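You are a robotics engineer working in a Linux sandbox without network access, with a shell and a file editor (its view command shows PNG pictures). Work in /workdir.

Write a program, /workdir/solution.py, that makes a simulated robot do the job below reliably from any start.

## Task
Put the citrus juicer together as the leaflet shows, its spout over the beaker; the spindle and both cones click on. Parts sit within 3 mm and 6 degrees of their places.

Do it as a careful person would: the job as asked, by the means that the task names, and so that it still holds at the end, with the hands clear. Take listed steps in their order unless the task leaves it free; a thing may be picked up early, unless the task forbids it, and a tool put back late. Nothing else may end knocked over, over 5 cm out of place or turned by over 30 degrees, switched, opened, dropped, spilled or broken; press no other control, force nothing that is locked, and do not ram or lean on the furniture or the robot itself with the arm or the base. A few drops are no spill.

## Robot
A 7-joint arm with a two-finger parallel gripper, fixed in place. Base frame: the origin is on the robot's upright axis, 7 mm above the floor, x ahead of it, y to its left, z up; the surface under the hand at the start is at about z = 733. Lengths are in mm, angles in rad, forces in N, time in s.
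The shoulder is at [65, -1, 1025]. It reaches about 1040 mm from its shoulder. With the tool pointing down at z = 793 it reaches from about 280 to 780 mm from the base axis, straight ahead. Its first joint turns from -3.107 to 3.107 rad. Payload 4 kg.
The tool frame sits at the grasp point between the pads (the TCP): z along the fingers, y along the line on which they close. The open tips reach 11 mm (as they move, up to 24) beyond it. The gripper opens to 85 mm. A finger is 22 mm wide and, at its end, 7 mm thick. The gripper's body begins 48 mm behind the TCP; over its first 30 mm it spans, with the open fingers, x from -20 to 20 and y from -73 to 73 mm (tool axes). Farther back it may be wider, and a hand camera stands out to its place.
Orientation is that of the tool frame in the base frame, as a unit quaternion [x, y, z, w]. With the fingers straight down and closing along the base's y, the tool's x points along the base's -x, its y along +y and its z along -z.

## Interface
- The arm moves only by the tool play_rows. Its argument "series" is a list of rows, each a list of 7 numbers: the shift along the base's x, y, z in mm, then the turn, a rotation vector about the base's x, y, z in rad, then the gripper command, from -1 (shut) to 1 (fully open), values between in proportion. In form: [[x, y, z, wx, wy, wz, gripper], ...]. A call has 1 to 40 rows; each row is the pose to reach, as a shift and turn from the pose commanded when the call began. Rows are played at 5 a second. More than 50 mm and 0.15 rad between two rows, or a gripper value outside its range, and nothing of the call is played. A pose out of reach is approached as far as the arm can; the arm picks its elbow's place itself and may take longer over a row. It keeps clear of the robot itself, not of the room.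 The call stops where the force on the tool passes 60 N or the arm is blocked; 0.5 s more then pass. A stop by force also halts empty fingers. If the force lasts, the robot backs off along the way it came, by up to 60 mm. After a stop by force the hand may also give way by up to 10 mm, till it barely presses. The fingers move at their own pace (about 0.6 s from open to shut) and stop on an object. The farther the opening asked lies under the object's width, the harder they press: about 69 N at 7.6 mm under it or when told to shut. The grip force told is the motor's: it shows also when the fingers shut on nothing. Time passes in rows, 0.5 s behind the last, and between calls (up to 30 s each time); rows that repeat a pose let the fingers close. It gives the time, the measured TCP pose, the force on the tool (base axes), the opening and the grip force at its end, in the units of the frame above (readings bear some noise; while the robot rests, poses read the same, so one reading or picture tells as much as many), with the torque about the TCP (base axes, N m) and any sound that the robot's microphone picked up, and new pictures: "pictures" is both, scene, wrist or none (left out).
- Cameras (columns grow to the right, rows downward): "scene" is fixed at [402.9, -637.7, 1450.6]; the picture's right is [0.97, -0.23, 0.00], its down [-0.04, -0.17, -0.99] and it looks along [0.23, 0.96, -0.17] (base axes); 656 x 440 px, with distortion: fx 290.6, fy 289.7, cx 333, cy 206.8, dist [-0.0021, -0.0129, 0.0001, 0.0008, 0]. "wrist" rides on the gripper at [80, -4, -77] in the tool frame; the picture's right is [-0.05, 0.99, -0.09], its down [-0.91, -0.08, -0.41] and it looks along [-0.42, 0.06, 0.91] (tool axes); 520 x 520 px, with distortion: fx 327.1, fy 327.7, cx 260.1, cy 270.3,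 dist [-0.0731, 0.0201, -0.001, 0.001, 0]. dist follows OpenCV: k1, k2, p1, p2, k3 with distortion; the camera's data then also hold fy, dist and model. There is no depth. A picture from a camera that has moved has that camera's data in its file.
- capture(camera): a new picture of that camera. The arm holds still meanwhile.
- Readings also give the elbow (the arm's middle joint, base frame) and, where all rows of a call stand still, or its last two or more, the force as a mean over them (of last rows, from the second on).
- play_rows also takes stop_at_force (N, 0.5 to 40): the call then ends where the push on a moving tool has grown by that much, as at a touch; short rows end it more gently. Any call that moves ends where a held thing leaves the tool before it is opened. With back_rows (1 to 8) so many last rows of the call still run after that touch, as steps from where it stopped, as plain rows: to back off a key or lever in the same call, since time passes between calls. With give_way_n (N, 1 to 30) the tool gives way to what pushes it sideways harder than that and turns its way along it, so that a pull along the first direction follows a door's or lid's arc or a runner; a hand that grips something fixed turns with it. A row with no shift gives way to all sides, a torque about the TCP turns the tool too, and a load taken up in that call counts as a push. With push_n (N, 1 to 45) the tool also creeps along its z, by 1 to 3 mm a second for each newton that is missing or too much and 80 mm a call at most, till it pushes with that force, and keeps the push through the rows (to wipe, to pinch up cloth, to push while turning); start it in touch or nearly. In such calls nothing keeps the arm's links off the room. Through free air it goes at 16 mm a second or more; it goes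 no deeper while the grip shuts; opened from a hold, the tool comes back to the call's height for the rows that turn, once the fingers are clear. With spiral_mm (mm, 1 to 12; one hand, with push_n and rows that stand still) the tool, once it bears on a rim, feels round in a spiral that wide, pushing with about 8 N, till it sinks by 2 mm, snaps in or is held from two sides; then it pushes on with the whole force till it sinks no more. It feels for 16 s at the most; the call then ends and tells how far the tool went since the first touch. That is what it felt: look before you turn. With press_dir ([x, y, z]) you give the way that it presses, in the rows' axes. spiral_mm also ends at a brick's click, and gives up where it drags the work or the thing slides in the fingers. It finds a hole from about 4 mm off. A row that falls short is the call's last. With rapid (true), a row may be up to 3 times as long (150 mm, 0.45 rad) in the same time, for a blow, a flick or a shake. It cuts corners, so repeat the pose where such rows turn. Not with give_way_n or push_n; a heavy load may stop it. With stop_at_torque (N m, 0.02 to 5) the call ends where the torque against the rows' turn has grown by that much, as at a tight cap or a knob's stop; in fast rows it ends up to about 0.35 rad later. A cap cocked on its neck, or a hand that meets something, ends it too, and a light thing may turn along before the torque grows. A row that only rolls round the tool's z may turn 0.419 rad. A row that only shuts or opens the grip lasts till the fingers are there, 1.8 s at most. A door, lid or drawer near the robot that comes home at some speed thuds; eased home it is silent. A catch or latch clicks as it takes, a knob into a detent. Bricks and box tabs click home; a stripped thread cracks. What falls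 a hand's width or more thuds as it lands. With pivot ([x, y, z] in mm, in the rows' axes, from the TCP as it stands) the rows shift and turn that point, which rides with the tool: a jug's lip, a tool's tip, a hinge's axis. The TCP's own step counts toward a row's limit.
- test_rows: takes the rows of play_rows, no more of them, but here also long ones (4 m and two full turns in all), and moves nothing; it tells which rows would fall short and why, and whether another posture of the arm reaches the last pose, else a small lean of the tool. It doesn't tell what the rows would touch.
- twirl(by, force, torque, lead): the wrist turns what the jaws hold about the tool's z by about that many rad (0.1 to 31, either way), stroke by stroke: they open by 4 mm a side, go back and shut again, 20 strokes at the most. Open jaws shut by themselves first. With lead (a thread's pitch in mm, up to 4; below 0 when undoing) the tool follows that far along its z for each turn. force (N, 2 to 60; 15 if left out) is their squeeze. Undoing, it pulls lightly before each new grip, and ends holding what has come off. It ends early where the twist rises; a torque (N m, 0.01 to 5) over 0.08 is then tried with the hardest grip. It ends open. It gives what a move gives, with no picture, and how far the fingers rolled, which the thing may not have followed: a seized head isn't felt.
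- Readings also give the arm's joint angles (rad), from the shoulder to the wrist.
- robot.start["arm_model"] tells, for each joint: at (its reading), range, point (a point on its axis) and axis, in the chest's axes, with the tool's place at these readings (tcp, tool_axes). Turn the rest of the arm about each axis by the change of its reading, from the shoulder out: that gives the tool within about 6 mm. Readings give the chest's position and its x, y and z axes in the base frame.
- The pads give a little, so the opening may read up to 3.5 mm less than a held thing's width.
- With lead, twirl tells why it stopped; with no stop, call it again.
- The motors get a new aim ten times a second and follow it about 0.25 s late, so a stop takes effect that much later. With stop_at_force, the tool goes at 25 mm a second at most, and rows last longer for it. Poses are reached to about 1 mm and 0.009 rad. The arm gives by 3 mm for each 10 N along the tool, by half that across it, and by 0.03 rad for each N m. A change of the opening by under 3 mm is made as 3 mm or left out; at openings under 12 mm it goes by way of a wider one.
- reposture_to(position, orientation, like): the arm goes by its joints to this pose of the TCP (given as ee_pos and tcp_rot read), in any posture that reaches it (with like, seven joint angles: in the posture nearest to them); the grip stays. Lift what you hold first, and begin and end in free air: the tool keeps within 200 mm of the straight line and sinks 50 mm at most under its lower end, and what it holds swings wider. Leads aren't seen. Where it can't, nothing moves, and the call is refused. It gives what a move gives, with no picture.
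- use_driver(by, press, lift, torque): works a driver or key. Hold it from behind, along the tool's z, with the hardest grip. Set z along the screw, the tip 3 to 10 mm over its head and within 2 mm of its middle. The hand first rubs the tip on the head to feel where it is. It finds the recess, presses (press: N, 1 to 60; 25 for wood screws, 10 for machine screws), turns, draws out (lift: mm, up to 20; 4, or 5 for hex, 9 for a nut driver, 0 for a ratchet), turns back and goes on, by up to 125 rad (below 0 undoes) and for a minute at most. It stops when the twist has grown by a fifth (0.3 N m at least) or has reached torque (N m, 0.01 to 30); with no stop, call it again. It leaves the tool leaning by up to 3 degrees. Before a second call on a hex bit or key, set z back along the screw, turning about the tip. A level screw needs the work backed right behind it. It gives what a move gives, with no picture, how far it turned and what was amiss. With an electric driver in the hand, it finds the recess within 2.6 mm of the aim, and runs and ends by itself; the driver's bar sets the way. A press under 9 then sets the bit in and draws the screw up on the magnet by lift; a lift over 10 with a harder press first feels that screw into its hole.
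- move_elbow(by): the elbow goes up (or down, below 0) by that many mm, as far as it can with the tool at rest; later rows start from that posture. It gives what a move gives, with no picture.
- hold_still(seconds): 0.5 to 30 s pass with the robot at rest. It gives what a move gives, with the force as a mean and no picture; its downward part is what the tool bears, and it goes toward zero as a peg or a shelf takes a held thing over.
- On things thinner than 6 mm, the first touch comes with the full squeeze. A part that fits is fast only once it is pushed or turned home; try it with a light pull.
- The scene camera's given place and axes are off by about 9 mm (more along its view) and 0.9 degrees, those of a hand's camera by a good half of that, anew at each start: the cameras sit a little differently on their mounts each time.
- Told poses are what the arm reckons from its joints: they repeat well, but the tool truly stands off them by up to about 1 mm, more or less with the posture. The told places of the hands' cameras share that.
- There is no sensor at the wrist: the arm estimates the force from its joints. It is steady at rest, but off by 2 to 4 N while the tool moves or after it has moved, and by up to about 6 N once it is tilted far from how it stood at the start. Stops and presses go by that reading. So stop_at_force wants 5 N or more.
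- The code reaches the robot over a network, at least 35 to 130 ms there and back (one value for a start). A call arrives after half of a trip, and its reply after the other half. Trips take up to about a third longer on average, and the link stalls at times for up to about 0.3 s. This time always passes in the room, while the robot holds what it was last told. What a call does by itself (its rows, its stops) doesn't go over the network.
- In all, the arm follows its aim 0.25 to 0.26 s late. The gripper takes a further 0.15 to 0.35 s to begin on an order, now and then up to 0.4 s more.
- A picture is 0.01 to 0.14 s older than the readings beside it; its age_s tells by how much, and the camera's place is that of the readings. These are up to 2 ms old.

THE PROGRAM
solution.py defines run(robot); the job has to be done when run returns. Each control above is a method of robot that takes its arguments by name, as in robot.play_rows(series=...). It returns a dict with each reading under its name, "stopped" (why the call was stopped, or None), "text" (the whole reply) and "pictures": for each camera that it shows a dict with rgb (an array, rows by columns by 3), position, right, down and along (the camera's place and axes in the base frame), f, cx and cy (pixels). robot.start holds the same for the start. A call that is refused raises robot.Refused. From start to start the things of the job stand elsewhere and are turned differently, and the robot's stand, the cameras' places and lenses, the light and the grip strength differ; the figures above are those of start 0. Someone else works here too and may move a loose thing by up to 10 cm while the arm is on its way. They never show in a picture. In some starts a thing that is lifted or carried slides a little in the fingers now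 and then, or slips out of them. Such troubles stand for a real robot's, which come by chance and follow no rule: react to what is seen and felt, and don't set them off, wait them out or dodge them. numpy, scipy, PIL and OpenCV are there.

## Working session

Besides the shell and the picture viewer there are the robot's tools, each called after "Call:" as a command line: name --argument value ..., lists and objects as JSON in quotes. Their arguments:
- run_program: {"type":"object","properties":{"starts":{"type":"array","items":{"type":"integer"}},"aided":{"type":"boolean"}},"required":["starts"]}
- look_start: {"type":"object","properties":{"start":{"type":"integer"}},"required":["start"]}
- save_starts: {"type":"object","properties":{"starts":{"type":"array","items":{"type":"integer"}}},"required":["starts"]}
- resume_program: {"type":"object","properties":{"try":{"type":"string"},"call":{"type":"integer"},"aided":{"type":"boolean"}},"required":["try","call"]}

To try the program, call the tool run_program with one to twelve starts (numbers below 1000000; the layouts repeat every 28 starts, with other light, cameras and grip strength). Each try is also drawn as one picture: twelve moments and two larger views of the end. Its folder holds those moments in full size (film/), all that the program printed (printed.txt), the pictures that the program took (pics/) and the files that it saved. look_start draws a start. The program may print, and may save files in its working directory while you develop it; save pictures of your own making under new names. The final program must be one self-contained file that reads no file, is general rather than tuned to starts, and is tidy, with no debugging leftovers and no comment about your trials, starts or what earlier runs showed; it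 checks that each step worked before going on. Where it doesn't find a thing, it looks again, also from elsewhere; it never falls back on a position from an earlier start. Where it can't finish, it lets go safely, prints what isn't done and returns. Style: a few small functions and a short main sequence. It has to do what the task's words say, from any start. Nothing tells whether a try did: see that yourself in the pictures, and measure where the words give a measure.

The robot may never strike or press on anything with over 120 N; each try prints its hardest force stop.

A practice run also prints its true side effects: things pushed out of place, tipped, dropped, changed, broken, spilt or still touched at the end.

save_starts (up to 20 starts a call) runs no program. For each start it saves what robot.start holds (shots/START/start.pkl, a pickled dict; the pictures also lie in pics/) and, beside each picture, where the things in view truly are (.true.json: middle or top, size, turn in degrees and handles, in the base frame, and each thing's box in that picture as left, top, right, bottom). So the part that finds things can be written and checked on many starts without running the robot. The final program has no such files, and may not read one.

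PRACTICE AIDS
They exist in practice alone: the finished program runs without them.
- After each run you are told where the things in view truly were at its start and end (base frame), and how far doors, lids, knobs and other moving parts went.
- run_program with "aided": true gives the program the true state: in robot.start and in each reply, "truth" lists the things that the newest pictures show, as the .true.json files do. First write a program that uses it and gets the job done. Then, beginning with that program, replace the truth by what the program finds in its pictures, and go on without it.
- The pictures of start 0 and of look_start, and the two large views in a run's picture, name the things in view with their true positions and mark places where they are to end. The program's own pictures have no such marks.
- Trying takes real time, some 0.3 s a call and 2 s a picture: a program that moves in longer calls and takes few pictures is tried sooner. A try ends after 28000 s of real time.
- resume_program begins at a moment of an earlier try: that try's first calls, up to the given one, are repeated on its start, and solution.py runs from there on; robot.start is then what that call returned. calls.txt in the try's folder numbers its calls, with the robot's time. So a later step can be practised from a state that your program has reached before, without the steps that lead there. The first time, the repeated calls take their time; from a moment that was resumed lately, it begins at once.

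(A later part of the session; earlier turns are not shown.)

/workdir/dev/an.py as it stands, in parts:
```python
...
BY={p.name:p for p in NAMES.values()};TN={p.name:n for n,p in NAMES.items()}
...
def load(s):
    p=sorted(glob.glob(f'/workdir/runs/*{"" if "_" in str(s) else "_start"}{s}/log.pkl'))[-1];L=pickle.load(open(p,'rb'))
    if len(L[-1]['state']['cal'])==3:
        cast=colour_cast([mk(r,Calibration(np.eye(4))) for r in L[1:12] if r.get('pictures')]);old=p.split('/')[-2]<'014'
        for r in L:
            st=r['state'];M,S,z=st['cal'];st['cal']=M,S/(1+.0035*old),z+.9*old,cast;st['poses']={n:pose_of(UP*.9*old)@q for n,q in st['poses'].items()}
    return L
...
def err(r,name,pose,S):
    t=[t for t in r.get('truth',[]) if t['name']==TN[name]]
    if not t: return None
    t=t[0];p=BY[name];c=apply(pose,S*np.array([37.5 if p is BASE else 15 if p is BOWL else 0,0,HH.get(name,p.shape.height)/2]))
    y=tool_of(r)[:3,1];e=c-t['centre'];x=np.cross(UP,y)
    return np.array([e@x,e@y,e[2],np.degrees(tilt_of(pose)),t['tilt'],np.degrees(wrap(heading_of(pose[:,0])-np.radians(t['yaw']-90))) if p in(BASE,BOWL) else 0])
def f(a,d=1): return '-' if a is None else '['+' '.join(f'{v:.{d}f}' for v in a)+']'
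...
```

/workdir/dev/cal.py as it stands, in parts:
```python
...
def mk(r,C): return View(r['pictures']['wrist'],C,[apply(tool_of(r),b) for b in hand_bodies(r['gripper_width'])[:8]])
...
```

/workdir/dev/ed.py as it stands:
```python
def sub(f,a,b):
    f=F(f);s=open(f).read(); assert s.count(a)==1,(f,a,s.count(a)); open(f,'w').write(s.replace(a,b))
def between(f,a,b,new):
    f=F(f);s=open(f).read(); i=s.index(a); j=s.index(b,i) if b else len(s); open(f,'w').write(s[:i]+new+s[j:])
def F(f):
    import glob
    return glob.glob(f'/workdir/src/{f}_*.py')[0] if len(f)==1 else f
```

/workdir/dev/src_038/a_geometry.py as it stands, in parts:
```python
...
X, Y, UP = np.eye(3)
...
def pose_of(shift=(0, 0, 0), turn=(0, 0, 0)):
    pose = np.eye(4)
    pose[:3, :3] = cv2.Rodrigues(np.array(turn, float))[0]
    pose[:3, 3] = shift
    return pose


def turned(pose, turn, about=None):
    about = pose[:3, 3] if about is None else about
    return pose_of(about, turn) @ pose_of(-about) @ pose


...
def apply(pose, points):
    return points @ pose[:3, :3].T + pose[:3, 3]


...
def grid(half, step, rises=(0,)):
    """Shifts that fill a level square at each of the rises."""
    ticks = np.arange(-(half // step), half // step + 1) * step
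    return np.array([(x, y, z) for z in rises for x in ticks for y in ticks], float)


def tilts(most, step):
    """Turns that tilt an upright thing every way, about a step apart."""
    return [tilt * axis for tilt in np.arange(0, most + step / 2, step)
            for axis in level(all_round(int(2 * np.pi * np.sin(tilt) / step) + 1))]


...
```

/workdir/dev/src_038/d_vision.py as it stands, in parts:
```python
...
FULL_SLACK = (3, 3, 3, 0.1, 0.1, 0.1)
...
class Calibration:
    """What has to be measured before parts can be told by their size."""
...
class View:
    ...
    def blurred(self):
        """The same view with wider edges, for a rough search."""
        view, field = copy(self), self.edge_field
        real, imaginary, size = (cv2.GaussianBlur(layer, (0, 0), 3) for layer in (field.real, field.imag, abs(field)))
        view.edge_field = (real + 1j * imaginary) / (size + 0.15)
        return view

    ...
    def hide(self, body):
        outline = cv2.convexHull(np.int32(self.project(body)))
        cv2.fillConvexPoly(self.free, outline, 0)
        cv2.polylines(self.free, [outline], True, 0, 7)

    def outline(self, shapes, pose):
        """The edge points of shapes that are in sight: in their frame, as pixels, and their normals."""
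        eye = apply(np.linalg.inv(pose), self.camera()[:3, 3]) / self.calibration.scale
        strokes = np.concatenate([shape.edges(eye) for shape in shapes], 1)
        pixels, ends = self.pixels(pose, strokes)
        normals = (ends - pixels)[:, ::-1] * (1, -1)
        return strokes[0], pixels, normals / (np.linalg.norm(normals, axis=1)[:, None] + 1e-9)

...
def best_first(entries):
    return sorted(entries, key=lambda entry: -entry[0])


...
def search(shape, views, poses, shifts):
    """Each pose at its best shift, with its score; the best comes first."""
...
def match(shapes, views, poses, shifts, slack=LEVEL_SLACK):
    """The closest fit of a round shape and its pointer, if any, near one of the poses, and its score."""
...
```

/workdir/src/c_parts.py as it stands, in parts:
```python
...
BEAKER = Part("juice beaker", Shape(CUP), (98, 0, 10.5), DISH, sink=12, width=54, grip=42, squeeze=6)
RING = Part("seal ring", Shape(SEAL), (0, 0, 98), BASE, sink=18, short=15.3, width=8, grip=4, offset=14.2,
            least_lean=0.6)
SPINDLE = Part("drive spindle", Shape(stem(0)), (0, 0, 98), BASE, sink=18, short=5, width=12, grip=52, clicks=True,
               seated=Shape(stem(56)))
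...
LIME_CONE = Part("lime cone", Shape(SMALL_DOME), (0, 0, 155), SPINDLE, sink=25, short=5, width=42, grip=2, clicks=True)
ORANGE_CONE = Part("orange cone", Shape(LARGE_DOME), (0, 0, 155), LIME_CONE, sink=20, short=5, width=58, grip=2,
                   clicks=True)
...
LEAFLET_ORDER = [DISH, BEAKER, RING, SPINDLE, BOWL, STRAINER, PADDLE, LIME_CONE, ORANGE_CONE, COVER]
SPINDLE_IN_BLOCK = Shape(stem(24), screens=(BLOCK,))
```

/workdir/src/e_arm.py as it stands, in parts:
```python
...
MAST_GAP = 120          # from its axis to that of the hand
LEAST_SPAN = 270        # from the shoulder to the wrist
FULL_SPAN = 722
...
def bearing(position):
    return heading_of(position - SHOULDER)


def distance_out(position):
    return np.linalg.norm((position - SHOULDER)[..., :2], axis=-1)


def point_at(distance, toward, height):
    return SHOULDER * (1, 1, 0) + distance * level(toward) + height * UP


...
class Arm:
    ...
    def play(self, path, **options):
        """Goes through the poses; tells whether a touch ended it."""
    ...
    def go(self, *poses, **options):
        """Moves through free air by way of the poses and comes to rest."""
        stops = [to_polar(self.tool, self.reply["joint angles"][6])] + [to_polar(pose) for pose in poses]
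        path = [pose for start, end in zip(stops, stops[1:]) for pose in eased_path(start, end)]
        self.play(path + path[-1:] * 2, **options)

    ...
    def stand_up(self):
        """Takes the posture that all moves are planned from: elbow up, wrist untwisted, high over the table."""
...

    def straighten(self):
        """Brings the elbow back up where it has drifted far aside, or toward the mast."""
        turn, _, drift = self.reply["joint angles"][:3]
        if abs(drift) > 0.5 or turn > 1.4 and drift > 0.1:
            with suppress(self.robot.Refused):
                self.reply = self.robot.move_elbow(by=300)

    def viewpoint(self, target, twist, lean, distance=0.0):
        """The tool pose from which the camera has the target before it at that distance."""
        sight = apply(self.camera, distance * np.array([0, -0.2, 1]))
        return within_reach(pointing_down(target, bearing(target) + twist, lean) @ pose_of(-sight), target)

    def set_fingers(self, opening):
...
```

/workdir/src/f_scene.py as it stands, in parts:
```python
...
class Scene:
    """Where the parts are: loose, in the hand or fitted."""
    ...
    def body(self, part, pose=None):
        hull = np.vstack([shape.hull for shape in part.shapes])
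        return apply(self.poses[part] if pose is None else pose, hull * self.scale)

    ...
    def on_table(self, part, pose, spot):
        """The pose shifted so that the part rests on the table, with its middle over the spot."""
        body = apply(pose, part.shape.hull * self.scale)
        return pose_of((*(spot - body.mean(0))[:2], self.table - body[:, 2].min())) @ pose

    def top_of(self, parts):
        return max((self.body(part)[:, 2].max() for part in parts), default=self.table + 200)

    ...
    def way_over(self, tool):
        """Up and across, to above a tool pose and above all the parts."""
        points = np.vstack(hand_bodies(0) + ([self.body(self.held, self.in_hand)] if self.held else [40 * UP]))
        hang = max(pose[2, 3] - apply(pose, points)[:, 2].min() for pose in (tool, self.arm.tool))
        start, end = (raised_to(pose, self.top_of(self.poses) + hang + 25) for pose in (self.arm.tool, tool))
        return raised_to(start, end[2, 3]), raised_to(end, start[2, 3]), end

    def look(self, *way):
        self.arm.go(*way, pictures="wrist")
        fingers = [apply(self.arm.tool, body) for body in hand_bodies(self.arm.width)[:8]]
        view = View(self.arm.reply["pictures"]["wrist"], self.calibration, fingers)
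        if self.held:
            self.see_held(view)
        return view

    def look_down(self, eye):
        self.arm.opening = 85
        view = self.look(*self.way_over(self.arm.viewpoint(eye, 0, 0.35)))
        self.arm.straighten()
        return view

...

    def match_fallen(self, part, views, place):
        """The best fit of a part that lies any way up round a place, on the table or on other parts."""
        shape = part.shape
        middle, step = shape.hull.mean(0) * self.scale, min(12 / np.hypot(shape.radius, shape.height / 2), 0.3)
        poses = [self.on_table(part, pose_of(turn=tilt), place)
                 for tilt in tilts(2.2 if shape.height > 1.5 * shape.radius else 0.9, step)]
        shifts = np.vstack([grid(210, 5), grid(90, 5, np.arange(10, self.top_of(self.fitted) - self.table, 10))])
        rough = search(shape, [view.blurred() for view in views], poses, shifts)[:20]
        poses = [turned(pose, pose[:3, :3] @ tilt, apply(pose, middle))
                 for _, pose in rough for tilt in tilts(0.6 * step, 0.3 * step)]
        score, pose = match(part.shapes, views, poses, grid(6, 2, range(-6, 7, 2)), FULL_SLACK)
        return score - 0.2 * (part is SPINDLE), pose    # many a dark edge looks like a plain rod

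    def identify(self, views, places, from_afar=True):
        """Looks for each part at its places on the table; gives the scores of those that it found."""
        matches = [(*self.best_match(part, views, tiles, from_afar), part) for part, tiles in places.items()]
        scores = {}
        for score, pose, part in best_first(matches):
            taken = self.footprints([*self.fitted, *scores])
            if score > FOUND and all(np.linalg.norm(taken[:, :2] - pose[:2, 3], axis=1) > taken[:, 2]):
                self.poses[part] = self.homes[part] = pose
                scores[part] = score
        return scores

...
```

```bash
cd /workdir; cat src/g_job.py; cat dev/wrap.py; cat dev/topple_tail.py
```

```text
# ---------------------------------------------------------------- choosing a grip

UNFIT = 100     # cost of a pose that the arm can't take


def cheapest(options):
    return min(options, key=lambda option: option[0])


def opening_for(scene, part):
    return part.width * scene.scale + 14


def awkwardness(tool):
    """The cost of a tool pose for the arm."""
    span, bend, (distance, _, _, twist, *_) = wrist_span(tool), wrist_bend(tool), to_polar(tool)
    unfit = (span > FULL_SPAN or abs(twist) > FULL_TWIST or bend > FULL_BEND
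             or bearing(wrist(tool)) > FULL_BEARING or np.linalg.norm(from_mast(tool)) < MAST_GAP)
    return (UNFIT * unfit + 0.3 * abs(twist) + 10 * max(0, 0.4 - bend)
            + (max(0, span - 690) ** 2 + max(0, 300 - span) ** 2 + max(0, 270 - distance) ** 2) / 200)


def clearance(points, obstacles):
    aside = np.linalg.norm(points[:, None, :2] - obstacles[:, :2], axis=2) - obstacles[:, 2]
    return np.maximum(aside, points[:, 2:] - obstacles[:, 3]).min()


def crowding(scene, tool, hand, obstacles, position):
    """The cost of coming near the obstacles, the table, or the leaflet, which leans back from beyond the parts."""
    points = apply(tool, hand)
    gap = min(clearance(points, obstacles), points[hand[:, 2] < -48, 2].min() - scene.table)
    beyond = distance_out(points) - max(distance_out(position) + 45, 600) - 0.5 * (points[:, 2] - scene.table)
    return (max(0, 20 - gap) ** 2 + max(0, beyond.max()) ** 2) / 40 + 10 * max(0, 4 - gap)


def hover_pose(scene, part, tool, in_hand):
    """Above and behind a tool pose, from where the camera sees the juicer's top past the held part."""
    ahead, eye, seat = np.cross(UP, tool[:3, 1]), (tool @ scene.arm.camera)[:3, 3], scene.seat(part)[:3, 3]
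    rise = max(scene.top_of(scene.fitted) + 25 - seat[2], 0)
    sight = apply(tool @ in_hand, part.shape.hull * scene.scale) - eye
    slant = (sight @ ahead / -sight[:, 2]).max()
    shadow = (eye - seat) @ ahead + slant * (eye[2] + rise - scene.top_of([scene.anchor]))
    return pose_of(UP * rise - max(shadow + 40, 50) * ahead) @ tool


def best_placing(scene, part, in_hand, place):
    """The cheapest tool pose that brings a part which is held like this to a place, and its cost."""
    hand = np.vstack(hand_bodies(opening_for(scene, part)))
    obstacles = scene.obstacles(part)
    obstacles = obstacles[np.linalg.norm(obstacles[:, :2] - place[:2, 3], axis=1) > 60]
    tool, options = scene.seat(part) @ np.linalg.inv(in_hand), []
    hover, is_seat = np.linalg.inv(tool) @ hover_pose(scene, part, tool, in_hand), apart(place, scene.seat(part)) < 1
    for spin in [0.0] if part is BOWL else all_round(36):
        tool = place @ pose_of(turn=UP * spin) @ np.linalg.inv(in_hand)
        lean = np.arctan2(tool[2, 0], -tool[2, 2])
        cost = awkwardness(pose_of(UP * (part.sink + 30)) @ tool) + crowding(scene, tool, hand, obstacles, place[:3, 3])
        cost += max(6 * lean, -12 * lean) + 20 * tool[2, 1] ** 2 + 20 * (part is PADDLE and abs(np.sin(spin)) > 0.01)
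        if is_seat:
            beyond = distance_out((tool @ hover)[:3, 3]) + part.shape.radius - distance_out(scene.poses[BASE][:3, 3])
            cost += 0.05 * awkwardness(tool @ hover) + max(0, beyond - 150) ** 2 / 100
        options.append((cost, tool))
    return cheapest(options)


def grip_on(scene, part, pose, spin, lean, side):
    """The tool pose of a grip on a part at that pose, with the fingertips clear of what it rests on."""
    height = part.grip * scene.scale + 11 * (abs(np.sin(lean)) + abs(np.cos(lean)))
    tip = fingertip(part.width * scene.scale)
    tool = pose @ pointing_down(UP * height, spin, lean) @ pose_of((0, side * part.offset * scene.scale, 11 - tip))
    hang = 11 * abs(tool[2, 0]) - tip * tool[2, 2]
    return raised_to(tool, scene.body(part, pose)[:, 2].min() + hang + 1.5)


def best_grip(scene, part, pose, place):
    """The grip that suits a part both at its pose and at the place it goes to, in the part's frame, and its cost."""
    hand = np.vstack(hand_bodies(opening_for(scene, part)))
    obstacles = scene.obstacles(part, scene.body(part, pose).mean(0))
    spins = [spin for spin in all_round(36) if part is not PADDLE or abs(np.sin(spin)) < 0.55]

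    def cost_of(tool):
        return (max(awkwardness(tool), awkwardness(pose_of(UP * 45) @ tool)) + 1000 * tool[2, 1] ** 2
                + crowding(scene, tool, hand, obstacles, pose[:3, 3]))

    options = []
    least, most = (-2.6, 2.6) if is_lying(place) else (part.least_lean, 1.3 if is_lying(pose) else 0.8)
    for lean in np.arange(least, most + 0.05, 0.1):
        for side in (1, -1) if part.offset else (0,):
            picks = [(cost_of(tool), tool) for tool in (grip_on(scene, part, pose, spin, lean, side) for spin in spins)]
            for cost, tool in picks if part.pointer else [cheapest(picks)]:
                cost += best_placing(scene, part, np.linalg.inv(tool) @ pose, place)[0]
                options.append((cost, np.linalg.inv(pose) @ tool))
    return cheapest(options)


def best_stopover(scene, part):
    """The free place on the table by way of which a part is best brought to its seat, and the cost."""
    pose, obstacles = scene.poses[part], scene.obstacles(part)
    spots = [scene.middle(part)]
    spots += [home[:3, 3] for other, home in scene.homes.items() if other in (DISH, BOWL, STRAINER)]
    places = [scene.on_table(part, turned(pose, UP * angle), spot) for spot in spots for angle in all_round(6)]
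    options = [(best_grip(scene, part, place, scene.seat(part))[0], place) for place in places
               if clearance(scene.body(part, place), obstacles) > 8]
    return cheapest([(np.inf, pose)] + [(cost + best_grip(scene, part, pose, place)[0], place)
                                        for cost, place in options if cost < UNFIT / 3])


# ---------------------------------------------------------------- the job

def approach(scene, tool):
    scene.arm.go(*scene.way_over(tool))
    scene.arm.go_gently(tool)


def withdraw(scene):
    scene.arm.go(*scene.way_over(scene.arm.tool))
    scene.arm.straighten()


def pick_up(scene, part, place):
    """Takes hold of a part in a way that suits the place it goes to."""
    arm, grip = scene.arm, best_grip(scene, part, scene.poses[part], place)[1]
    arm.opening = min(opening_for(scene, part), 85)
    tips = apply(scene.poses[part] @ grip, np.vstack(hand_bodies(arm.opening)[:2]))
    above = pose_of(UP * (scene.top_of([part]) + 15 - tips[:, 2].min()))
    approach(scene, above @ scene.poses[part] @ grip)
    view = scene.look(arm.tool)
    in_block = part is SPINDLE and scene.poses[part] is scene.homes.get(part)
    pose = scene.track(part, SPINDLE_IN_BLOCK if in_block else part.shape, view) @ scene.poses[part]
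    scene.poses[part] = pose
    scene.homes.setdefault(part, pose)
    arm.go(above @ pose @ grip)
    if arm.feel_down(above[2, 3], force=10, step=4) > 4:
        raise Trouble(f"the hand met something above the {part.name}")
    arm.set_fingers(part.width * scene.scale - part.squeeze)
    if not scene.fingers_fit(part):
        raise Trouble(f"the fingers missed the {part.name}")
    scene.held, scene.in_hand = part, np.linalg.inv(arm.tool) @ scene.poses.pop(part)


def line_up(scene, part):
    """Carries the part to the juicer, looks at both and holds it just over its seat; gives the pose it is to take."""
    arm, tool = scene.arm, best_placing(scene, part, scene.in_hand, scene.seat(part))[1]
    spin = np.linalg.inv(scene.seat(part)) @ tool @ scene.in_hand
    scene.track_juicer(scene.look(*scene.way_over(hover_pose(scene, part, tool, scene.in_hand))), part.guide)
    if tilt_of(tool @ scene.in_hand) > 0.15 + 0.2 * (part is RING):
        raise Trouble(f"the {part.name} hangs askew in the fingers")
    tool = pose_of(UP * (part.sink * scene.scale + 6)) @ scene.seat(part) @ spin @ np.linalg.inv(scene.in_hand)
    arm.go(*scene.way_over(tool))
    arm.go(tool, stop_at_force=10)
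    if part is RING:
        scene.track_juicer(scene.look(arm.tool), BASE)
    return scene.seat(part) @ spin


def nudges(part):
    """Small shifts of a seat; for the keyed bowl, also turns."""
    shifts = [size * level(step * np.pi / 3) for size in (0, 1, 2) for step in ((0, 3, 1, 4, 2, 5) if size else (0,))]
    turns = (0, 0.05, -0.05) if part is BOWL else (0,)
    return [pose_of(shift, UP * turn) for shift in shifts for turn in turns]


def lower_into_seat(scene, part, seat):
    """Lowers the part by touch; where it lands on a rim, tries again a little to the side."""
    arm, allowed = scene.arm, part.short * scene.scale
    for nudge in nudges(part):
        arm.go(raised_to(seat @ nudge @ np.linalg.inv(scene.in_hand), arm.tool[2, 3] + 3))
        before = np.inf
        while allowed < scene.gap() < before - 1:
            force, before = 8 if before == np.inf else 12, scene.gap()
            arm.feel_down(before + force, force, step=1.5)
        if scene.gap() > allowed or part is RING:
            scene.look(arm.tool)
        if scene.gap() < -7:
            raise Trouble(f"there is no seat under the {part.name}")
        if scene.gap() <= allowed:
            return
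    raise Trouble(f"the {part.name} does not go in")


def level_ring(scene):
    """Hooks the high side of a ring that has tipped on its boss outward, then pushes it down astride the boss."""
    arm, low = scene.arm, heading_of(scene.poses[RING][:3, 2])
    top = apply(scene.seat(RING), UP * (RING.sink * scene.scale + fingertip(0)))

    def go_to(position, heading, opening):
        withdraw(scene)
        arm.set_fingers(opening)
        approach(scene, min((pointing_down(position, heading + flip) for flip in all_round(2)), key=awkwardness))

    go_to(top + 3 * UP + 26 * level(low), low, 0)
    arm.play([pose_of(-way * level(low)) @ arm.tool for way in range(1, 36)], stop_at_force=6)
    go_to(top + 20 * UP, low + np.pi / 2, 22 * scene.scale + 4)
    arm.feel_down(28, force=15)
    withdraw(scene)


def let_go(scene):
    """Opens the fingers a little if they grip, and draws the hand up."""
    arm = scene.arm
    grips = scene.held or arm.reply["gripper_force"] > 5
    if scene.held:
        scene.release()
    if grips:
        arm.set_fingers(arm.width + 16)
    withdraw(scene)


def free_hand(scene):
    """Sets what the hand still holds back on the table."""
    arm = scene.arm
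    for _ in range(3):
        with suppress(Trouble):
            if scene.held and scene.fingers_fit(scene.held):
                home = scene.homes[scene.held]
                scene.look(*scene.way_over(best_placing(scene, scene.held, scene.in_hand, home)[1]))
                arm.go(pose_of(-4 * UP) @ best_placing(scene, scene.held, scene.in_hand, home)[1], stop_at_force=8)
            return let_go(scene)


def touch_with_tips(scene, point):
    arm, above = scene.arm, point + 12 * UP
    arm.set_fingers(0)
    approach(scene, within_reach(pointing_down(above, bearing(above)) @ pose_of(-UP * fingertip(0)), above))
    arm.feel_down(24, step=1.5)


def click_home(scene, part):
    """Presses on the part's top with the shut fingers, harder step by step, till it clicks."""
    arm = scene.arm
    touch_with_tips(scene, apply(scene.poses[part], UP * part.shape.height * scene.scale))
    pressed = 0
    while not arm.clicked and arm.reply["ft_force"][2] < 49 and pressed < 36:
        arm.play([pose_of(-3 * UP) @ arm.tool])
        pressed += 3
    arm.go(pose_of(UP * (pressed + 20)) @ arm.tool)
    if not arm.clicked:
        raise Trouble(f"the {part.name} does not click on")


def turn_if_needed(scene, part):
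    """Turns a part on the table where no grip suits both the way it lies and its seat."""
    pose = scene.poses[part]
    if part is BOWL or is_lying(pose):
        cost = best_grip(scene, part, pose, scene.seat(part))[0]
        if cost > UNFIT / 2:
            other_cost, place = best_stopover(scene, part)
            if other_cost < cost / 2:
                pick_up(scene, part, place)
                scene.homes[part] = place
                free_hand(scene)
                scene.locate(part)


def centre_cover(scene):
    """Shifts the cover over the cones, since its play adds to that of the strainer and the bowl."""
    for _ in range(3):
        shift = (scene.middle(ORANGE_CONE) - scene.middle(COVER)) * (1, 1, 0)
        if np.linalg.norm(shift) < 1.8:
            return
        pick_up(scene, COVER, scene.seat(COVER))
        scene.arm.go(pose_of(shift) @ scene.arm.tool)
        let_go(scene)
        scene.check_seated(COVER)


def fit(scene, part):
    arm = scene.arm
    scene.locate(part)
    if not scene.is_seated(part):
        if part is RING and apart(scene.poses[part], scene.seat(part)) < 12:
            level_ring(scene)
        else:
            turn_if_needed(scene, part)
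            pick_up(scene, part, scene.seat(part))
            seat = line_up(scene, part)
            arm.clicked = False
            lower_into_seat(scene, part, seat)
            let_go(scene)
        scene.check_seated(part)
    if part.clicks and not arm.clicked:
        click_home(scene, part)
    if part is COVER:
        centre_cover(scene)
    scene.accept(part)


def fit_patiently(scene, part):
    for attempt in range(8):
        try:
            if attempt:
                scene.locate_juicer()
            return fit(scene, part)
        except Trouble as trouble:
            print(f"Fitting the {part.name}: {trouble}")
            free_hand(scene)
    raise Trouble(f"the {part.name} could not be fitted")


def run(robot):
    scene = Scene(Arm(robot))
    try:
        scene.arm.stand_up()
        scene.survey()
        for part in LEAFLET_ORDER:
            fit_patiently(scene, part)
        scene.arm.go(pose_of(60 * UP) @ scene.arm.tool)
        print("The juicer is put together.")
    except Trouble as trouble:
        free_hand(scene)
        print(f"Stopped: {trouble}. Not fitted: {', '.join(part.name for part in scene.loose)}.")


# ---- development wrapper
import pickle, inspect, traceback, time
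NAMES={'juicer base':BASE,'drip dish':DISH,'juice beaker':BEAKER,'seal ring':RING,'drive spindle':SPINDLE,'spouted juice bowl':BOWL,'pulp strainer':STRAINER,'pulp paddle':PADDLE,'small lime cone':LIME_CONE,'large orange cone':ORANGE_CONE,'dust cover':COVER}
_scene=[]
_init=Scene.__init__
def _i(self,*a): _init(self,*a); _scene.append(self)
Scene.__init__=_i
class Spy:
    def __init__(s,r): s.r,s.start,s.Refused,s.log=r,r.start,r.Refused,[dict(r.start,where=['start'],part='')]
    def state(s):
        if _scene:
            c=_scene[0];s.log[-1]['state']=dict(poses={p.name:q.copy() for p,q in c.poses.items()},held=c.held and c.held.name,in_hand=c.in_hand,cal=(c.calibration.mount,c.scale,c.table,c.calibration.cast),homes={p.name:q.copy() for p,q in c.homes.items()},fitted=[p.name for p in c.fitted],checked=c.__dict__.pop('checked',None),held_score=c.__dict__.pop('held_score',None),track_score=c.__dict__.pop('track_score',None))
    def __getattr__(s,name):
        def f(**kw):
            s.state();r=getattr(s.r,name)(**kw);fr=inspect.currentframe().f_back;w=[];part=''
            while fr and fr.f_code.co_name!='run':
                w.append(fr.f_code.co_name);part=getattr(fr.f_locals.get('part'),'name',part);fr=fr.f_back
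            s.log.append(dict(r,where=w,part=part,kw=kw,call=name));return r
        return f
_run=run
def run(robot):
    s=Spy(robot);t=time.time()
    try: _run(s)
    except Exception: print(traceback.format_exc()[-900:])
    s.state();pickle.dump(s.log,open('log.pkl','wb'));print('calls',len(s.log),'real',round(time.time()-t),'cpu',round(time.process_time()))

import random
TOPPLE={BEAKER:1,LIME_CONE:1}
_line_up=line_up
def line_up(scene,part):
    if TOPPLE.get(part) and random.random()<(0.5 if part is BEAKER else 1):
        TOPPLE[part]=0;arm=scene.arm;t=arm.tool;low=t[2,3]
        ob=scene.footprints(list(scene.poses));spots=[t[:3,3]+d*level(h) for h in all_round(12) for d in ((70,) if part is SPINDLE else (1,40))]
        spot=max(spots,key=lambda s:clearance(np.array([[s[0],s[1],scene.table]]),ob)-.5*np.linalg.norm(s-scene.poses[BASE][:3,3]))
        t=pose_of(spot-t[:3,3])@t
        if part in (LIME_CONE,ORANGE_CONE):
            hand=np.vstack(hand_bodies(60));o=[pose_of(UP*65)@pointing_down(spot,h,1.45) for h in all_round(18)]
            t=min(o,key=lambda q:awkwardness(q)+crowding(scene,q,hand,ob,spot)+random.random()*3)
        else: t=pose_of(UP*12)@turned(t,.75*level(bearing(spot)-np.pi/2+random.uniform(-1.7,1.7)))
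        arm.go(*scene.way_over(t),t);print('topple',part.name);scene.release();arm.set_fingers(arm.width+30);raise Trouble('dropped')
    TOPPLE[part]=0
    return _line_up(scene,part)
```

```bash
cd /workdir/dev; cp -r ../src src_039; ls; cat t_e.py | head -60; ls ../ ; ls ../tries 2>/dev/null | tail -12; df -h /workdir | tail -1
```

```text
T.pkl
T2.pkl
aided1.py
an.py
audit.py
b1.pkl
b1.py
b2.pkl
b2.py
b3.py
ba.pkl
ba.py
bench1.py
bench2.py
bench3.py
bench4.py
bench5.py
bias.py
build.sh
c1.png
c2.png
cal.pkl
cal.py
cal100.pkl
cal101.pkl
cal102.pkl
cal103.pkl
cal104.pkl
cal105.pkl
cal106.pkl
cal107.pkl
cal4.npy
cal4.py
cov.py
crop.py
det.py
drop_tail.py
ed.py
fallen.pkl
falls.py
fin.py
fit2.py
fitm.py
geo.py
hand.py
joints.pkl
layouts.pkl
leaf.py
lib0.py
m.png
m1.png
m2.png
meas.py
mont.py
oor.py
ov.py
ov2.py
ov3.py
p1.txt
p2.txt
plan.py
plan2.py
pole.py
probe_tail.py
prof.py
profs.py
q.py
replay.py
res.py
sm.py
src_030
src_033
src_038
src_039
t_e.py
t_f.py
t_v.py
tags.py
tl.py
topple_tail.py
v1.py
w1.png
w2.png
wrap.py
from an import *
from collections import defaultdict,Counter
H=defaultdict(list);F=[];O=[];N=0
for p in sorted(glob.glob('/workdir/runs/0[123]*/log.pkl')):
    n=p.split('/')[-2]
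    if not '014'<=n or '034'<=n<'038': continue
    try: L=load(n)
    except Exception as e: continue
    N+=1
    for i,r in enumerate(L):
        st=r['state'];S=st['cal'][1]
        if st.get('held_score') and n>'027': H[r['part']].append((round(float(st['held_score']),2),n[1:3]+n[9:]+'@'+str(i)))
        if 'left the tool' in r['text'] and r['part']:
            t=next((t for q in L[i+2:] if q.get('pictures') for t in q['truth'] if t['name']==TN[r['part']]),None)
            O.append((r['part'][-6:] if 'cone' not in r['part'] else r['part'][:4],t and t['tilt']))
        if st.get('checked') and 'find_nearby' in r['where'] and n>'027':
            t=[t for t in r['truth'] if t['name']==TN[r['part']]]
            R=[q for q in L[:i+1] if q.get('pictures')][-3:]
            if t: F.append((n,i,R,L[i-1]['state'],t[0]))
print(N,Counter(O))
for k,v in H.items(): print(k,len(v),np.median([a for a,_ in v]),sorted(v)[:6 if k!='lime cone' else 11])
pickle.dump(F,open('fallen.pkl','wb'))
for n,i,R,prev,t in F:
    if t['tilt']>20: c=R[-1]['state']['checked'];print(n,i,t['name'],round(c[1],2),f(err(R[-1],R[-1]['part'],c[2],prev['cal'][1])))
dev
pics
runs
shots
solution.py
src
start0
/dev/vda        252G   13G   69G  16% /
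```

```bash
cd /workdir/dev; cat an.py sm.py fin.py oor.py
```

```text
from cal import *
import re
BY={p.name:p for p in NAMES.values()};TN={p.name:n for n,p in NAMES.items()}
STD=('time_s','ee_pos','tcp_rot','ft_force','ft_torque','gripper_width','gripper_force','joint angles','elbow','chest position','chest axes',"joints allow a turn about the tool's z of",'mean force')
def load(s):
    p=sorted(glob.glob(f'/workdir/runs/*{"" if "_" in str(s) else "_start"}{s}/log.pkl'))[-1];L=pickle.load(open(p,'rb'))
    if len(L[-1]['state']['cal'])==3:
        cast=colour_cast([mk(r,Calibration(np.eye(4))) for r in L[1:12] if r.get('pictures')]);old=p.split('/')[-2]<'014'
        for r in L:
            st=r['state'];M,S,z=st['cal'];st['cal']=M,S/(1+.0035*old),z+.9*old,cast;st['poses']={n:pose_of(UP*.9*old)@q for n,q in st['poses'].items()}
    return L
HH={'dust cover':86,'drive spindle':82,'seal ring':10,'juicer base':116}
def err(r,name,pose,S):
    t=[t for t in r.get('truth',[]) if t['name']==TN[name]]
    if not t: return None
    t=t[0];p=BY[name];c=apply(pose,S*np.array([37.5 if p is BASE else 15 if p is BOWL else 0,0,HH.get(name,p.shape.height)/2]))
    y=tool_of(r)[:3,1];e=c-t['centre'];x=np.cross(UP,y)
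    return np.array([e@x,e@y,e[2],np.degrees(tilt_of(pose)),t['tilt'],np.degrees(wrap(heading_of(pose[:,0])-np.radians(t['yaw']-90))) if p in(BASE,BOWL) else 0])
def f(a,d=1): return '-' if a is None else '['+' '.join(f'{v:.{d}f}' for v in a)+']'
def show(s,pat):
    L=load(s)
    for i,r in enumerate(L):
        w=[x for x in r['where'] if x not in('play','go','fit','fit_patiently','<listcomp>','<genexpr>')];tag=f"{i} {r['part'][-8:]} {'/'.join(w[::-1])}"
        if not re.search(pat,tag): continue
        st=r.get('state');o=[tag,f(r['ee_pos']),f(r['ft_force'],0),f"w{r['gripper_width']}/{r['gripper_force']:.0f}"]
        if r.get('pictures') and st and i:
            S=st['cal'][1]
            if st['held']: o+=['held',f(err(r,st['held'],tool_of(r)@st['in_hand'],S)),f"{st['held_score'] or 0:.2f}",'guide',f(err(r,BY[st['held']].guide.name,st['poses'][BY[st['held']].guide.name],S))]
            elif st['checked']: c=st['checked'];o+=[f'chk {c[0]:.2f}/{c[1]:.2f}',f((c[2]-c[3])[:3,3]),f(err(r,r['part'],c[2],S))]
            elif r['part'] in st['poses']: o+=['err',f(err(r,r['part'],st['poses'][r['part']],S))]
        o+=[re.sub('the force on the tool changed.*','touch',l)[:200] for l in r['text'].split('\n') if l.split(':')[0] not in STD and i]
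        print(*o)
def pics(s,pat,sz=320):
    out=[]
    for i,r in enumerate(load(s)):
        w=[x for x in r['where'] if x not in('play','go','fit','fit_patiently','look')];tag=f"{i} {r['part'][-8:]} {'/'.join(w[::-1])}"
        if not r.get('pictures') or not re.search(pat,tag): continue
        st=r['state'];v=mk(r,Calibration(*st['cal']));p=BY.get(r['part']);P=tool_of(r)@st['in_hand'] if st['held'] else st['checked'][2] if st['checked'] else st['poses'].get(r['part'])
        im=draw(v,[p.shape,p.pointer],P,sz,2,40) if P is not None and sz>0 else cv2.resize(v.lens['rgb'],(abs(sz),abs(sz)),interpolation=cv2.INTER_AREA)
        out.append(cv2.putText(im,f'{s} '+tag,(3,14),0,.45,(255,255,0),1))
    return out
if __name__=='__main__':
    if len(sys.argv)>3: sheet([im for s in sys.argv[1].split(',') for im in pics(s,sys.argv[2],int(sys.argv[4]))],int(sys.argv[3]))
    else:
        for s in sys.argv[1].split(','): print('#',s);show(s,sys.argv[2])
from an import *
import os
def summary(s,verbose):
    L=load(s);out=[];TR={}
    for r in L: TR.update({t['name']:t for t in r.get('truth') or []})
    for p in LEAFLET_ORDER:
        R=[(i,r) for i,r in enumerate(L) if r['part']==p.name]
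        if not R: continue
        n=sum(r['where'][:3]==['play','go','lower_into_seat'] for i,r in R)-sum(r['where'][:4]==['play','go','look','line_up'] for i,r in R)
        o=[]
        for i,r in R:
            st=r['state'];S=st['cal'][1]
            if st['checked']: c=st['checked'];d=(c[2]-c[3])[:3,3];o+=[f'c{c[0]:.2f}/{c[1]:.2f} xy{np.hypot(*d[:2]):.1f} z{d[2]:.1f} t{tilt_of(c[2])*p.shape.radius:.1f}']
            if r['where'][1:4]==['set_fingers','let_go','fit']: o+=[f"gap{st['poses'][p.name][2,3]-st['cal'][2]-p.seat[2]*S:.1f}"]
            if 'line_up' in r['where'] and r.get('pictures'): o+=[f"h{st['held_score'] or 0:.2f} k{st['track_score'] or 0:.2f}"]
            if 'pick_up' in r['where'] and r.get('pictures'): o+=[f"@{i} p{st['track_score'] or 0:.2f}"]
        out.append((p.name.split()[0 if 'cone' in p.name else 1][:6],n,' '.join(o)))
    if verbose:
        print('#',s);[print(*x) for x in out if re.search(verbose,x[0])]
    else: print(s,' '.join(f'{a}:{n}' for a,n,_ in out),'| thud',[(i,r['part'][-6:]) for i,r in enumerate(L) if 'thud' in r['text'] or 'left the tool' in r['text']],'q3',max(abs(r['joint angles'][2]) for r in L))
if __name__=='__main__':
    for s in eval(f'[*{sys.argv[1]}]') if 'range' in sys.argv[1] else sys.argv[1].split(','): summary(s,sys.argv[2] if len(sys.argv)>2 else '')
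"""final offsets of the parts against their places, from the last truth of aided runs"""
from an import *
for s in sys.argv[1].split(','):
    L=load(s);T={}
    for r in L: T.update({t['name']:t for t in r.get('truth') or []})
    b=T['juicer base'];S=b['size'][1]/195;B=true_pose(b,S);o=[]
    for p in LEAFLET_ORDER:
        t=T[TN[p.name]];P=true_pose(t,S);d=(np.linalg.inv(B)@P)[:3,3]-np.multiply(p.seat,S)
        o.append(f"{p.name.split()[0 if 'cone' in p.name else 1][:4]} {np.hypot(*d[:2]):.1f}/{d[2]:.1f}"+(f"/t{t['tilt']}" if t['tilt'] else ''))
    print(s,f'{S:.2f}',' '.join(o))
from an import *
np.set_printoptions(precision=2,suppress=True,linewidth=200)
for s in sys.argv[1].split(','):
  L=load(s);k=0
  for i,r in enumerate(L):
    if ('out of reach' in r['text'] or 'blocked' in r['text']) and r['call']=='play_rows':
        T=tool_of(r);w=r['kw']['series'][-1];G=pose_of(w[:3])@turned(tool_of(L[i-1]),w[3:6])
        print(s,i,r['where'][1:5],'q',np.array(r['joint angles']),'polar',to_polar(T),'span',round(wrist_span(T)),'wrist',wrist(T))
        print('   prev q',np.array(L[i-1]['joint angles']),to_polar(tool_of(L[i-1])),'goal',to_polar(G),round(wrist_span(G)))
        print('  ',[l[45:] for l in r['text'].splitlines() if 'reach' in l],len(r['kw']['series']))
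        k+=1
        if k>1: break
```

```bash
cd /workdir/dev; cat cal.py; python oor.py 203,207,206
```

```text
import sys,pickle,time,glob
exec(''.join(open(f).read() for f in sorted(glob.glob('/workdir/src/*.py'))))
NAMES={'juicer base':BASE,'drip dish':DISH,'juice beaker':BEAKER,'seal ring':RING,'drive spindle':SPINDLE,'spouted juice bowl':BOWL,'pulp strainer':STRAINER,'pulp paddle':PADDLE,'small lime cone':LIME_CONE,'large orange cone':ORANGE_CONE,'dust cover':COVER}
def tool_of(r): return pose_of(r['ee_pos'],Rotation.from_quat(r['tcp_rot']).as_rotvec())
def mk(r,C): return View(r['pictures']['wrist'],C,[apply(tool_of(r),b) for b in hand_bodies(r['gripper_width'])[:8]])
def true_pose(t,S):
    a=np.radians(t['yaw']-90*('paddle' not in t['name']));c=np.array([*t['centre'][:2],t['foot_top_z'][0]])
    return pose_of(c-level(a)*S*(37.5 if 'base' in t['name'] else 15 if 'bowl' in t['name'] else 0),UP*a)
def data(s):
    L=pickle.load(open(f'../runs/009_start{s}/log.pkl','rb'));T={}
    for r in L: T.update({t['name']:t for t in r['truth']})
    S=(T['juicer base']['size'][1]+T['pulp strainer']['size'][0]+T['spouted juice bowl']['size'][1]+T['dust cover']['size'][0]+T['juicer base']['size'][0]+T['pulp paddle']['size'][0])/(195+132+158+128+120+100)
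    return L,T,S
def draw(v,shs,pose,sz=380,skip=1,pad=10):
    a=np.vstack([v.outline([sh],pose)[1] for sh in shs if sh]);b=np.clip(a,0,520);m=(b.min(0)+b.max(0))/2;k=sz/2/(np.ptp(b,axis=0).max()/2+pad)
    rgb=v.lens['rgb'].copy();rgb[v.free==0,2]=np.minimum(rgb[v.free==0,2],225)+30
    im=cv2.warpAffine(rgb,np.array([[k,0,sz/2-k*m[0]],[0,k,sz/2-k*m[1]]]),(sz,sz),flags=cv2.INTER_CUBIC);im=((im/255)**.65*255).astype(np.uint8)
    for p in (a[::skip]-m)*k+sz/2: cv2.circle(im,tuple(np.round(p).astype(int)),1,(255,0,0),-1)
    return im
def sheet(out,n,f='m.png'):
    out=list(out)
    while len(out)%n: out.append(out[0]*0)
    cv2.imwrite('/workdir/dev/'+f,np.vstack([np.hstack(out[i:i+n]) for i in range(0,len(out),n)])[:,:,::-1])
203 188 ['go', 'look', 'look_down', 'look_round'] q [-0.67  2.2  -2.62  1.48  0.94  1.57  3.05] polar [ 475.42    0.18 1006.     -2.62    1.63    0.14   -0.  ] span 543 wrist [ 555.75 -222.33  985.82]
   prev q [-1.    1.44 -1.27  1.49 -0.23  1.2   3.06] [475.54   0.18 992.     2.66   1.53   0.1   -0.  ] goal [ 518.84    0.72 1056.91    0.99    0.9    -0.06    0.  ] 447
   ['n: row 8 (row 8: joint 2, 7 at its end (1 is at the shoulder); short by 0.0 mm and 0.07 rad)'] 40
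203 189 ['go', 'withdraw', 'let_go', 'free_hand'] q [-0.67  2.2  -2.62  1.48  0.93  1.56  3.06] polar [ 475.31    0.18 1007.6    -2.61    1.64    0.14   -0.  ] span 543 wrist [ 555.87 -222.3   985.76]
   prev q [-0.67  2.2  -2.62  1.48  0.94  1.57  3.05] [ 475.42    0.18 1006.     -2.62    1.63    0.14   -0.  ] goal [ 475.42    0.18 1012.08    2.72    1.65    0.35   -0.  ] 575
   ['n: row 1 (row 1: joint 2, 7 at its end (1 is at the shoulder); short by 1.0 mm and 0.122 rad)'] 40
207 69 ['go', 'look', 'line_up', 'line_up'] q [-0.1   1.41 -2.03  1.31 -1.61 -2.05  3.06] polar [537.1    0.39 937.8    0.78  -0.    -0.     0.  ] span 581 wrist [ 557.56  206.82 1247.8 ]
   prev q [-0.32  0.87 -0.81  1.74 -2.36 -0.9   2.49] [467.46   0.17 798.     0.01   0.     0.    -0.  ] goal [594.27   0.41 938.21   0.93  -0.     0.     0.  ] 636
   ['n: row 17 (row 17: joint 6, 7 at its end (1 is at the shoulder); short by 19.0 mm and 0.07 rad)'] 24
207 93 ['go', 'look', 'line_up', 'line_up'] q [-0.15  1.41 -2.03  1.38 -1.64 -2.04  3.06] polar [520.46   0.37 937.2    0.83   0.    -0.01   0.  ] span 564 wrist [ 544.31  188.71 1247.19]
   prev q [-0.26  0.82 -0.69  1.74 -2.45 -0.83  2.55] [467.97   0.17 797.9   -0.    -0.    -0.01   0.  ] goal [602.51   0.4  938.11   1.11   0.01  -0.     0.  ] 641
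   ['n: row 17 (row 17: joint 6, 7 at its end (1 is at the shoulder); short by 19.0 mm and 0.105 rad)'] 26
206 120 ['go', 'look', 'look_down', 'look_round'] q [ 0.29 -0.59  0.13  2.44  0.08  1.17 -0.16] polar [104.9    0.01 978.8    0.03   0.02  -0.11   0.  ] span 271 wrist [ 131.73   -4.69 1286.75]
   prev q [-0.37 -0.33 -0.36  2.4  -0.26  0.75  0.37] [240.36   0.18 973.3    0.01   0.06  -0.32   0.  ] goal [102.71  -0.05 978.67   0.03   0.01  -0.09   0.  ] 273
   ["n: row 7 (row 7: the arm would meet the robot's body; short by 5.0 mm and 0.035 rad)"] 11
206 129 ['go', 'look', 'look_down', 'look_round'] q [ 0.26 -0.58  0.12  2.44  0.07  1.16 -0.16] polar [105.4    0.   978.2    0.02   0.02  -0.11   0.  ] span 271 wrist [ 133.4    -4.86 1286.28]
   prev q [ 0.34 -0.32  0.12  2.42  0.07  0.71 -0.07] [239.31   0.18 973.9    0.02   0.06  -0.33   0.  ] goal [102.71  -0.05 978.67   0.03   0.01  -0.09   0.  ] 273
   ["n: row 7 (row 7: the arm would meet the robot's body; short by 4.0 mm and 0.035 rad)"] 11
```

```bash
cd /workdir/dev; cat > t_e.py <<'EOF'
from ed import *
between('e','    def straighten(self):','    def viewpoint','''    def straighten(self):
        """Unwinds a contorted arm, and brings the elbow back up where it has drifted far aside or toward the mast."""
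        turn, _, drift, _, _, bend, twist = self.reply["joint angles"]
        if abs(drift) > 1.6 or bend < 0 or abs(twist) > 3:
            with suppress(Trouble):
                self.play([pose_of(60 * UP) @ self.tool])
            self.stand_up()
        elif abs(drift) > 0.5 or turn > 1.4 and drift > 0.1:
            with suppress(self.robot.Refused):
                self.reply = self.robot.move_elbow(by=300)

''')
sub('e','LEAST_SPAN = 270 ','''NEAREST_EYE = 260       # level distance from the shoulder to the hand camera
LEAST_SPAN = 270 ''')
sub('f','''        self.arm.opening = 85
        view = self.look(''','''        self.arm.opening, eye = 85, point_at(max(distance_out(eye), NEAREST_EYE), bearing(eye), eye[2])
        view = self.look(''')
sub('g','''    scene.arm.go(*scene.way_over(scene.arm.tool))
    scene.arm.straighten()''','''    try:
        scene.arm.go(*scene.way_over(scene.arm.tool))
    finally:
        scene.arm.straighten()''')
EOF
python t_e.py
cat > t_e.py <<'EOF'
from an import *
from collections import Counter
E=[];Q=[]
for p in sorted(glob.glob('/workdir/runs/03*/log.pkl')):
    n=p.split('/')[-2]
    try: L=load(n)
    except Exception as e: continue
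    for i,r in enumerate(L):
        q=r['joint angles']
        if 'look_down' in r['where'] and r.get('pictures'): E.append((round(distance_out(np.array(r['pictures']['wrist']['position']))),round(distance_out(np.array(r['ee_pos']))),n[1:3]+n[9:]))
        if ('withdraw' in r['where'] or 'look_down' in r['where']) and (abs(q[2])>1.6 or q[5]<0 or abs(q[6])>3): Q.append(n[1:3]+'_'+n[9:])
print(sorted(E)[:30],len(E),sum(e[0]<260 for e in E));print(sorted(E)[-5:]);print(Counter(Q))
EOF
python t_e.py
```

```text
[(175, 111, '31178'), (178, 112, '38178'), (179, 105, '39206'), (179, 105, '39206'), (179, 113, '33178'), (180, 105, '39206'), (180, 107, '39206'), (181, 107, '39206'), (181, 108, '39206'), (181, 108, '39206'), (182, 109, '39206'), (195, 123, '39204'), (196, 124, '30176'), (207, 138, '39204'), (216, 151, '38211'), (232, 166, '30179'), (235, 179, '38200'), (235, 182, '38200'), (236, 174, '30172'), (244, 192, '30178'), (245, 192, '31178'), (245, 192, '33178'), (245, 192, '38178'), (246, 180, '39206'), (250, 192, '30172'), (250, 198, '38200'), (251, 198, '38202'), (251, 199, '32174'), (256, 194, '30170'), (256, 201, '33198')] 3512 30
[(889, 873, '38178'), (890, 872, '31188'), (890, 873, '31188'), (906, 899, '30173'), (906, 900, '30173')]
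Counter({'39_207': 100, '39_204': 51, '39_203': 32, '31_184': 25, '31_186': 10})
```

```bash
cd /workdir/dev; cat > t_e.py <<'EOF'
from ed import *
sub('e','NEAREST_EYE = 260','NEAREST_EYE = 235')
between('f','    def match_fallen','    def identify','''    def match_fallen(self, part, views, place):
        """The best fit of a part that lies any way up round a place, on the table or on other parts."""
        shape = part.shape
        middle, step = shape.hull.mean(0) * self.scale, min(12 / np.hypot(shape.radius, shape.height / 2), 0.3)

        def match_round(poses, turns):
            poses = [turned(pose, pose[:3, :3] @ turn, apply(pose, middle)) for pose in poses for turn in turns]
            return match(part.shapes, views, poses, grid(6, 2, range(-6, 7, 2)), FULL_SLACK)

        if LOOKS_LIKE.get(part) in self.poses:
            views = [view.without(self.body(LOOKS_LIKE[part])) for view in views]
        poses = [self.on_table(part, pose_of(turn=tilt), place)
                 for tilt in tilts(2.2 if shape.height > 1.5 * shape.radius else 0.9, step)]
        shifts = np.vstack([grid(210, 5), grid(90, 5, np.arange(10, self.top_of(self.fitted) - self.table, 10))])
        rough = search(shape, [view.blurred() for view in views], poses, shifts)[:20]
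        first = match_round([pose for _, pose in rough], tilts(0.6 * step, 0.3 * step))
        score, pose = best_first([first, match_round([first[1]], tilts(1.5 * step, 0.3 * step))])[0]
        return score - 0.2 * (part is SPINDLE), pose    # many a dark edge looks like a plain rod

''')
sub('c','SPINDLE_IN_BLOCK =','LOOKS_LIKE = {LIME_CONE: BEAKER, RING: ORANGE_CONE}\nSPINDLE_IN_BLOCK =')
sub('d','    def outline(self, shapes, pose):','''    def without(self, body):
        view = copy(self)
        view.free = self.free.copy()
        view.hide(body)
        return view

    def outline(self, shapes, pose):''')
EOF
python t_e.py
cat > t_fallen.py <<'EOF'
from an import *
F=pickle.load(open('fallen.pkl','rb'))
def scene_of(st):
    sc=Scene.__new__(Scene);sc.calibration=Calibration(*st['cal']);sc.poses={BY[k]:v for k,v in st['poses'].items()};sc.homes={BY[k]:v for k,v in st['homes'].items()};sc.fitted=[BY[k] for k in st['fitted']];sc.held=None;return sc
if __name__=='__main__':
  print(len(F))
  for n,i,R,prev,t in F:
    if t['tilt']<20 or (len(sys.argv)>1 and not re.search(sys.argv[1],t['name'])): continue
    sc=scene_of(prev);p=BY[R[-1]['part']];V=[mk(r,sc.calibration) for r in R];t0=time.time()
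    s,P=sc.match_fallen(p,V,sc.poses[p][:3,3]);c=R[-1]['state']['checked']
    print(n[1:3],n[9:],i,t['name'][-9:],'old',round(c[1],2),f(err(R[-1],p.name,c[2],sc.scale)[:5],0),'new',round(s,2),f(err(R[-1],p.name,P,sc.scale)[:5],0),round(time.time()-t0),flush=True)
EOF
timeout 570 python t_fallen.py
```

```text
84
31 178 102 e spindle old 0.78 [0 -0 1 89 90] new 0.58 [0 -0 1 89 90] 47
31 178 112 e spindle old 0.81 [-0 -1 1 89 90] new 0.61 [-0 -1 2 89 90] 48
31 184 98 e spindle old 0.36 [251 194 735 89 90] new 0.16 [251 194 735 89 90] 51
31 184 110 e spindle old 0.42 [-160 -259 753 120 90] new 0.34 [-156 -261 757 137 90] 48
31 184 119 e spindle old 0.47 [6 -133 738 89 90] new 0.27 [6 -133 738 89 90] 52
31 184 129 e spindle old 0.43 [-121 -277 752 128 90] new 0.4 [-123 -273 757 144 90] 51
31 184 142 e spindle old 0.48 [18 -139 737 91 90] new 0.28 [18 -139 737 91 90] 52
31 184 156 e spindle old 0.44 [-115 -285 753 128 90] new 0.41 [-117 -282 757 149 90] 53Traceback (most recent call last):
  File "/workdir/dev/t_fallen.py", line 11, in <module>
    print(n[1:3],n[9:],i,t['name'][-9:],'old',round(c[1],2),f(err(R[-1],p.name,c[2],sc.scale)[:5],0),'new',round(s,2),f(err(R[-1],p.name,P,sc.scale)[:5],0),round(time.time()-t0),flush=True)
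                                                    ~^^^
TypeError: 'NoneType' object is not subscriptable
```

```bash
cd /workdir/dev; python - <<'EOF'
s=open('t_fallen.py').read()
s=s.replace("if t['tilt']<20 or","if t['tilt']<20 or t['centre'][2]<600 or not R[-1]['state']['checked'] or")
open('t_fallen.py','w').write(s)
EOF
python - <<'EOF'
import pickle
F=pickle.load(open('/workdir/dev/fallen.pkl','rb'))
print([(n[1:3],n[9:],i,t['name'][-9:],t['tilt'],round(t['centre'][2])) for n,i,R,p,t in F if t['tilt']>=20 and t['centre'][2]>600])
EOF
OMP_NUM_THREADS=1 timeout 570 python t_fallen.py 'cone'
```

```text
[('31', '178', 102, 'e spindle', 90, 736), ('31', '178', 112, 'e spindle', 90, 736), ('31', '187', 88, 'e spindle', 90, 744), ('31', '188', 211, 'ange cone', 117, 759), ('31', '188', 221, 'ange cone', 117, 759), ('31', '188', 241, 'ange cone', 118, 759), ('39', '204', 78, 'ce beaker', 87, 760), ('39', '204', 92, 'ce beaker', 87, 760), ('39', '204', 316, 'lime cone', 103, 751), ('39', '204', 360, 'lime cone', 109, 893), ('39', '204', 370, 'lime cone', 109, 893), ('39', '204', 380, 'lime cone', 109, 893), ('39', '204', 390, 'lime cone', 109, 893), ('39', '204', 402, 'lime cone', 109, 893), ('39', '204', 418, 'lime cone', 109, 893), ('39', '208', 193, 'lime cone', 103, 764), ('39', '208', 208, 'lime cone', 103, 764)]
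84
31 188 211 ange cone old 0.72 [0 0 -0 117 117] new 0.73 [0 0 -0 117 117] 54
31 188 221 ange cone old 0.79 [-0 -0 -1 116 117] new 0.79 [-0 -0 -1 116 117] 52
39 204 316 lime cone old 0.53 [1 0 -0 81 103] new 0.69 [1 1 0 103 103] 49
39 204 360 lime cone old 0.63 [0 -0 1 109 109] new 0.62 [0 -0 1 109 109] 50
39 204 370 lime cone old 0.58 [0 -0 1 109 109] new 0.56 [0 -0 1 109 109] 57
39 204 380 lime cone old 0.61 [-0 0 1 109 109] new 0.59 [0 0 1 109 109] 51
39 204 390 lime cone old 0.62 [0 -0 1 109 109] new 0.6 [0 -0 1 109 109] 54
39 208 193 lime cone old 0.65 [0 -0 -0 103 103] new 0.65 [0 -0 -0 103 103] 57
39 208 208 lime cone old 0.67 [-1 -0 0 103 103] new 0.67 [-1 -0 0 103 103] 57
```

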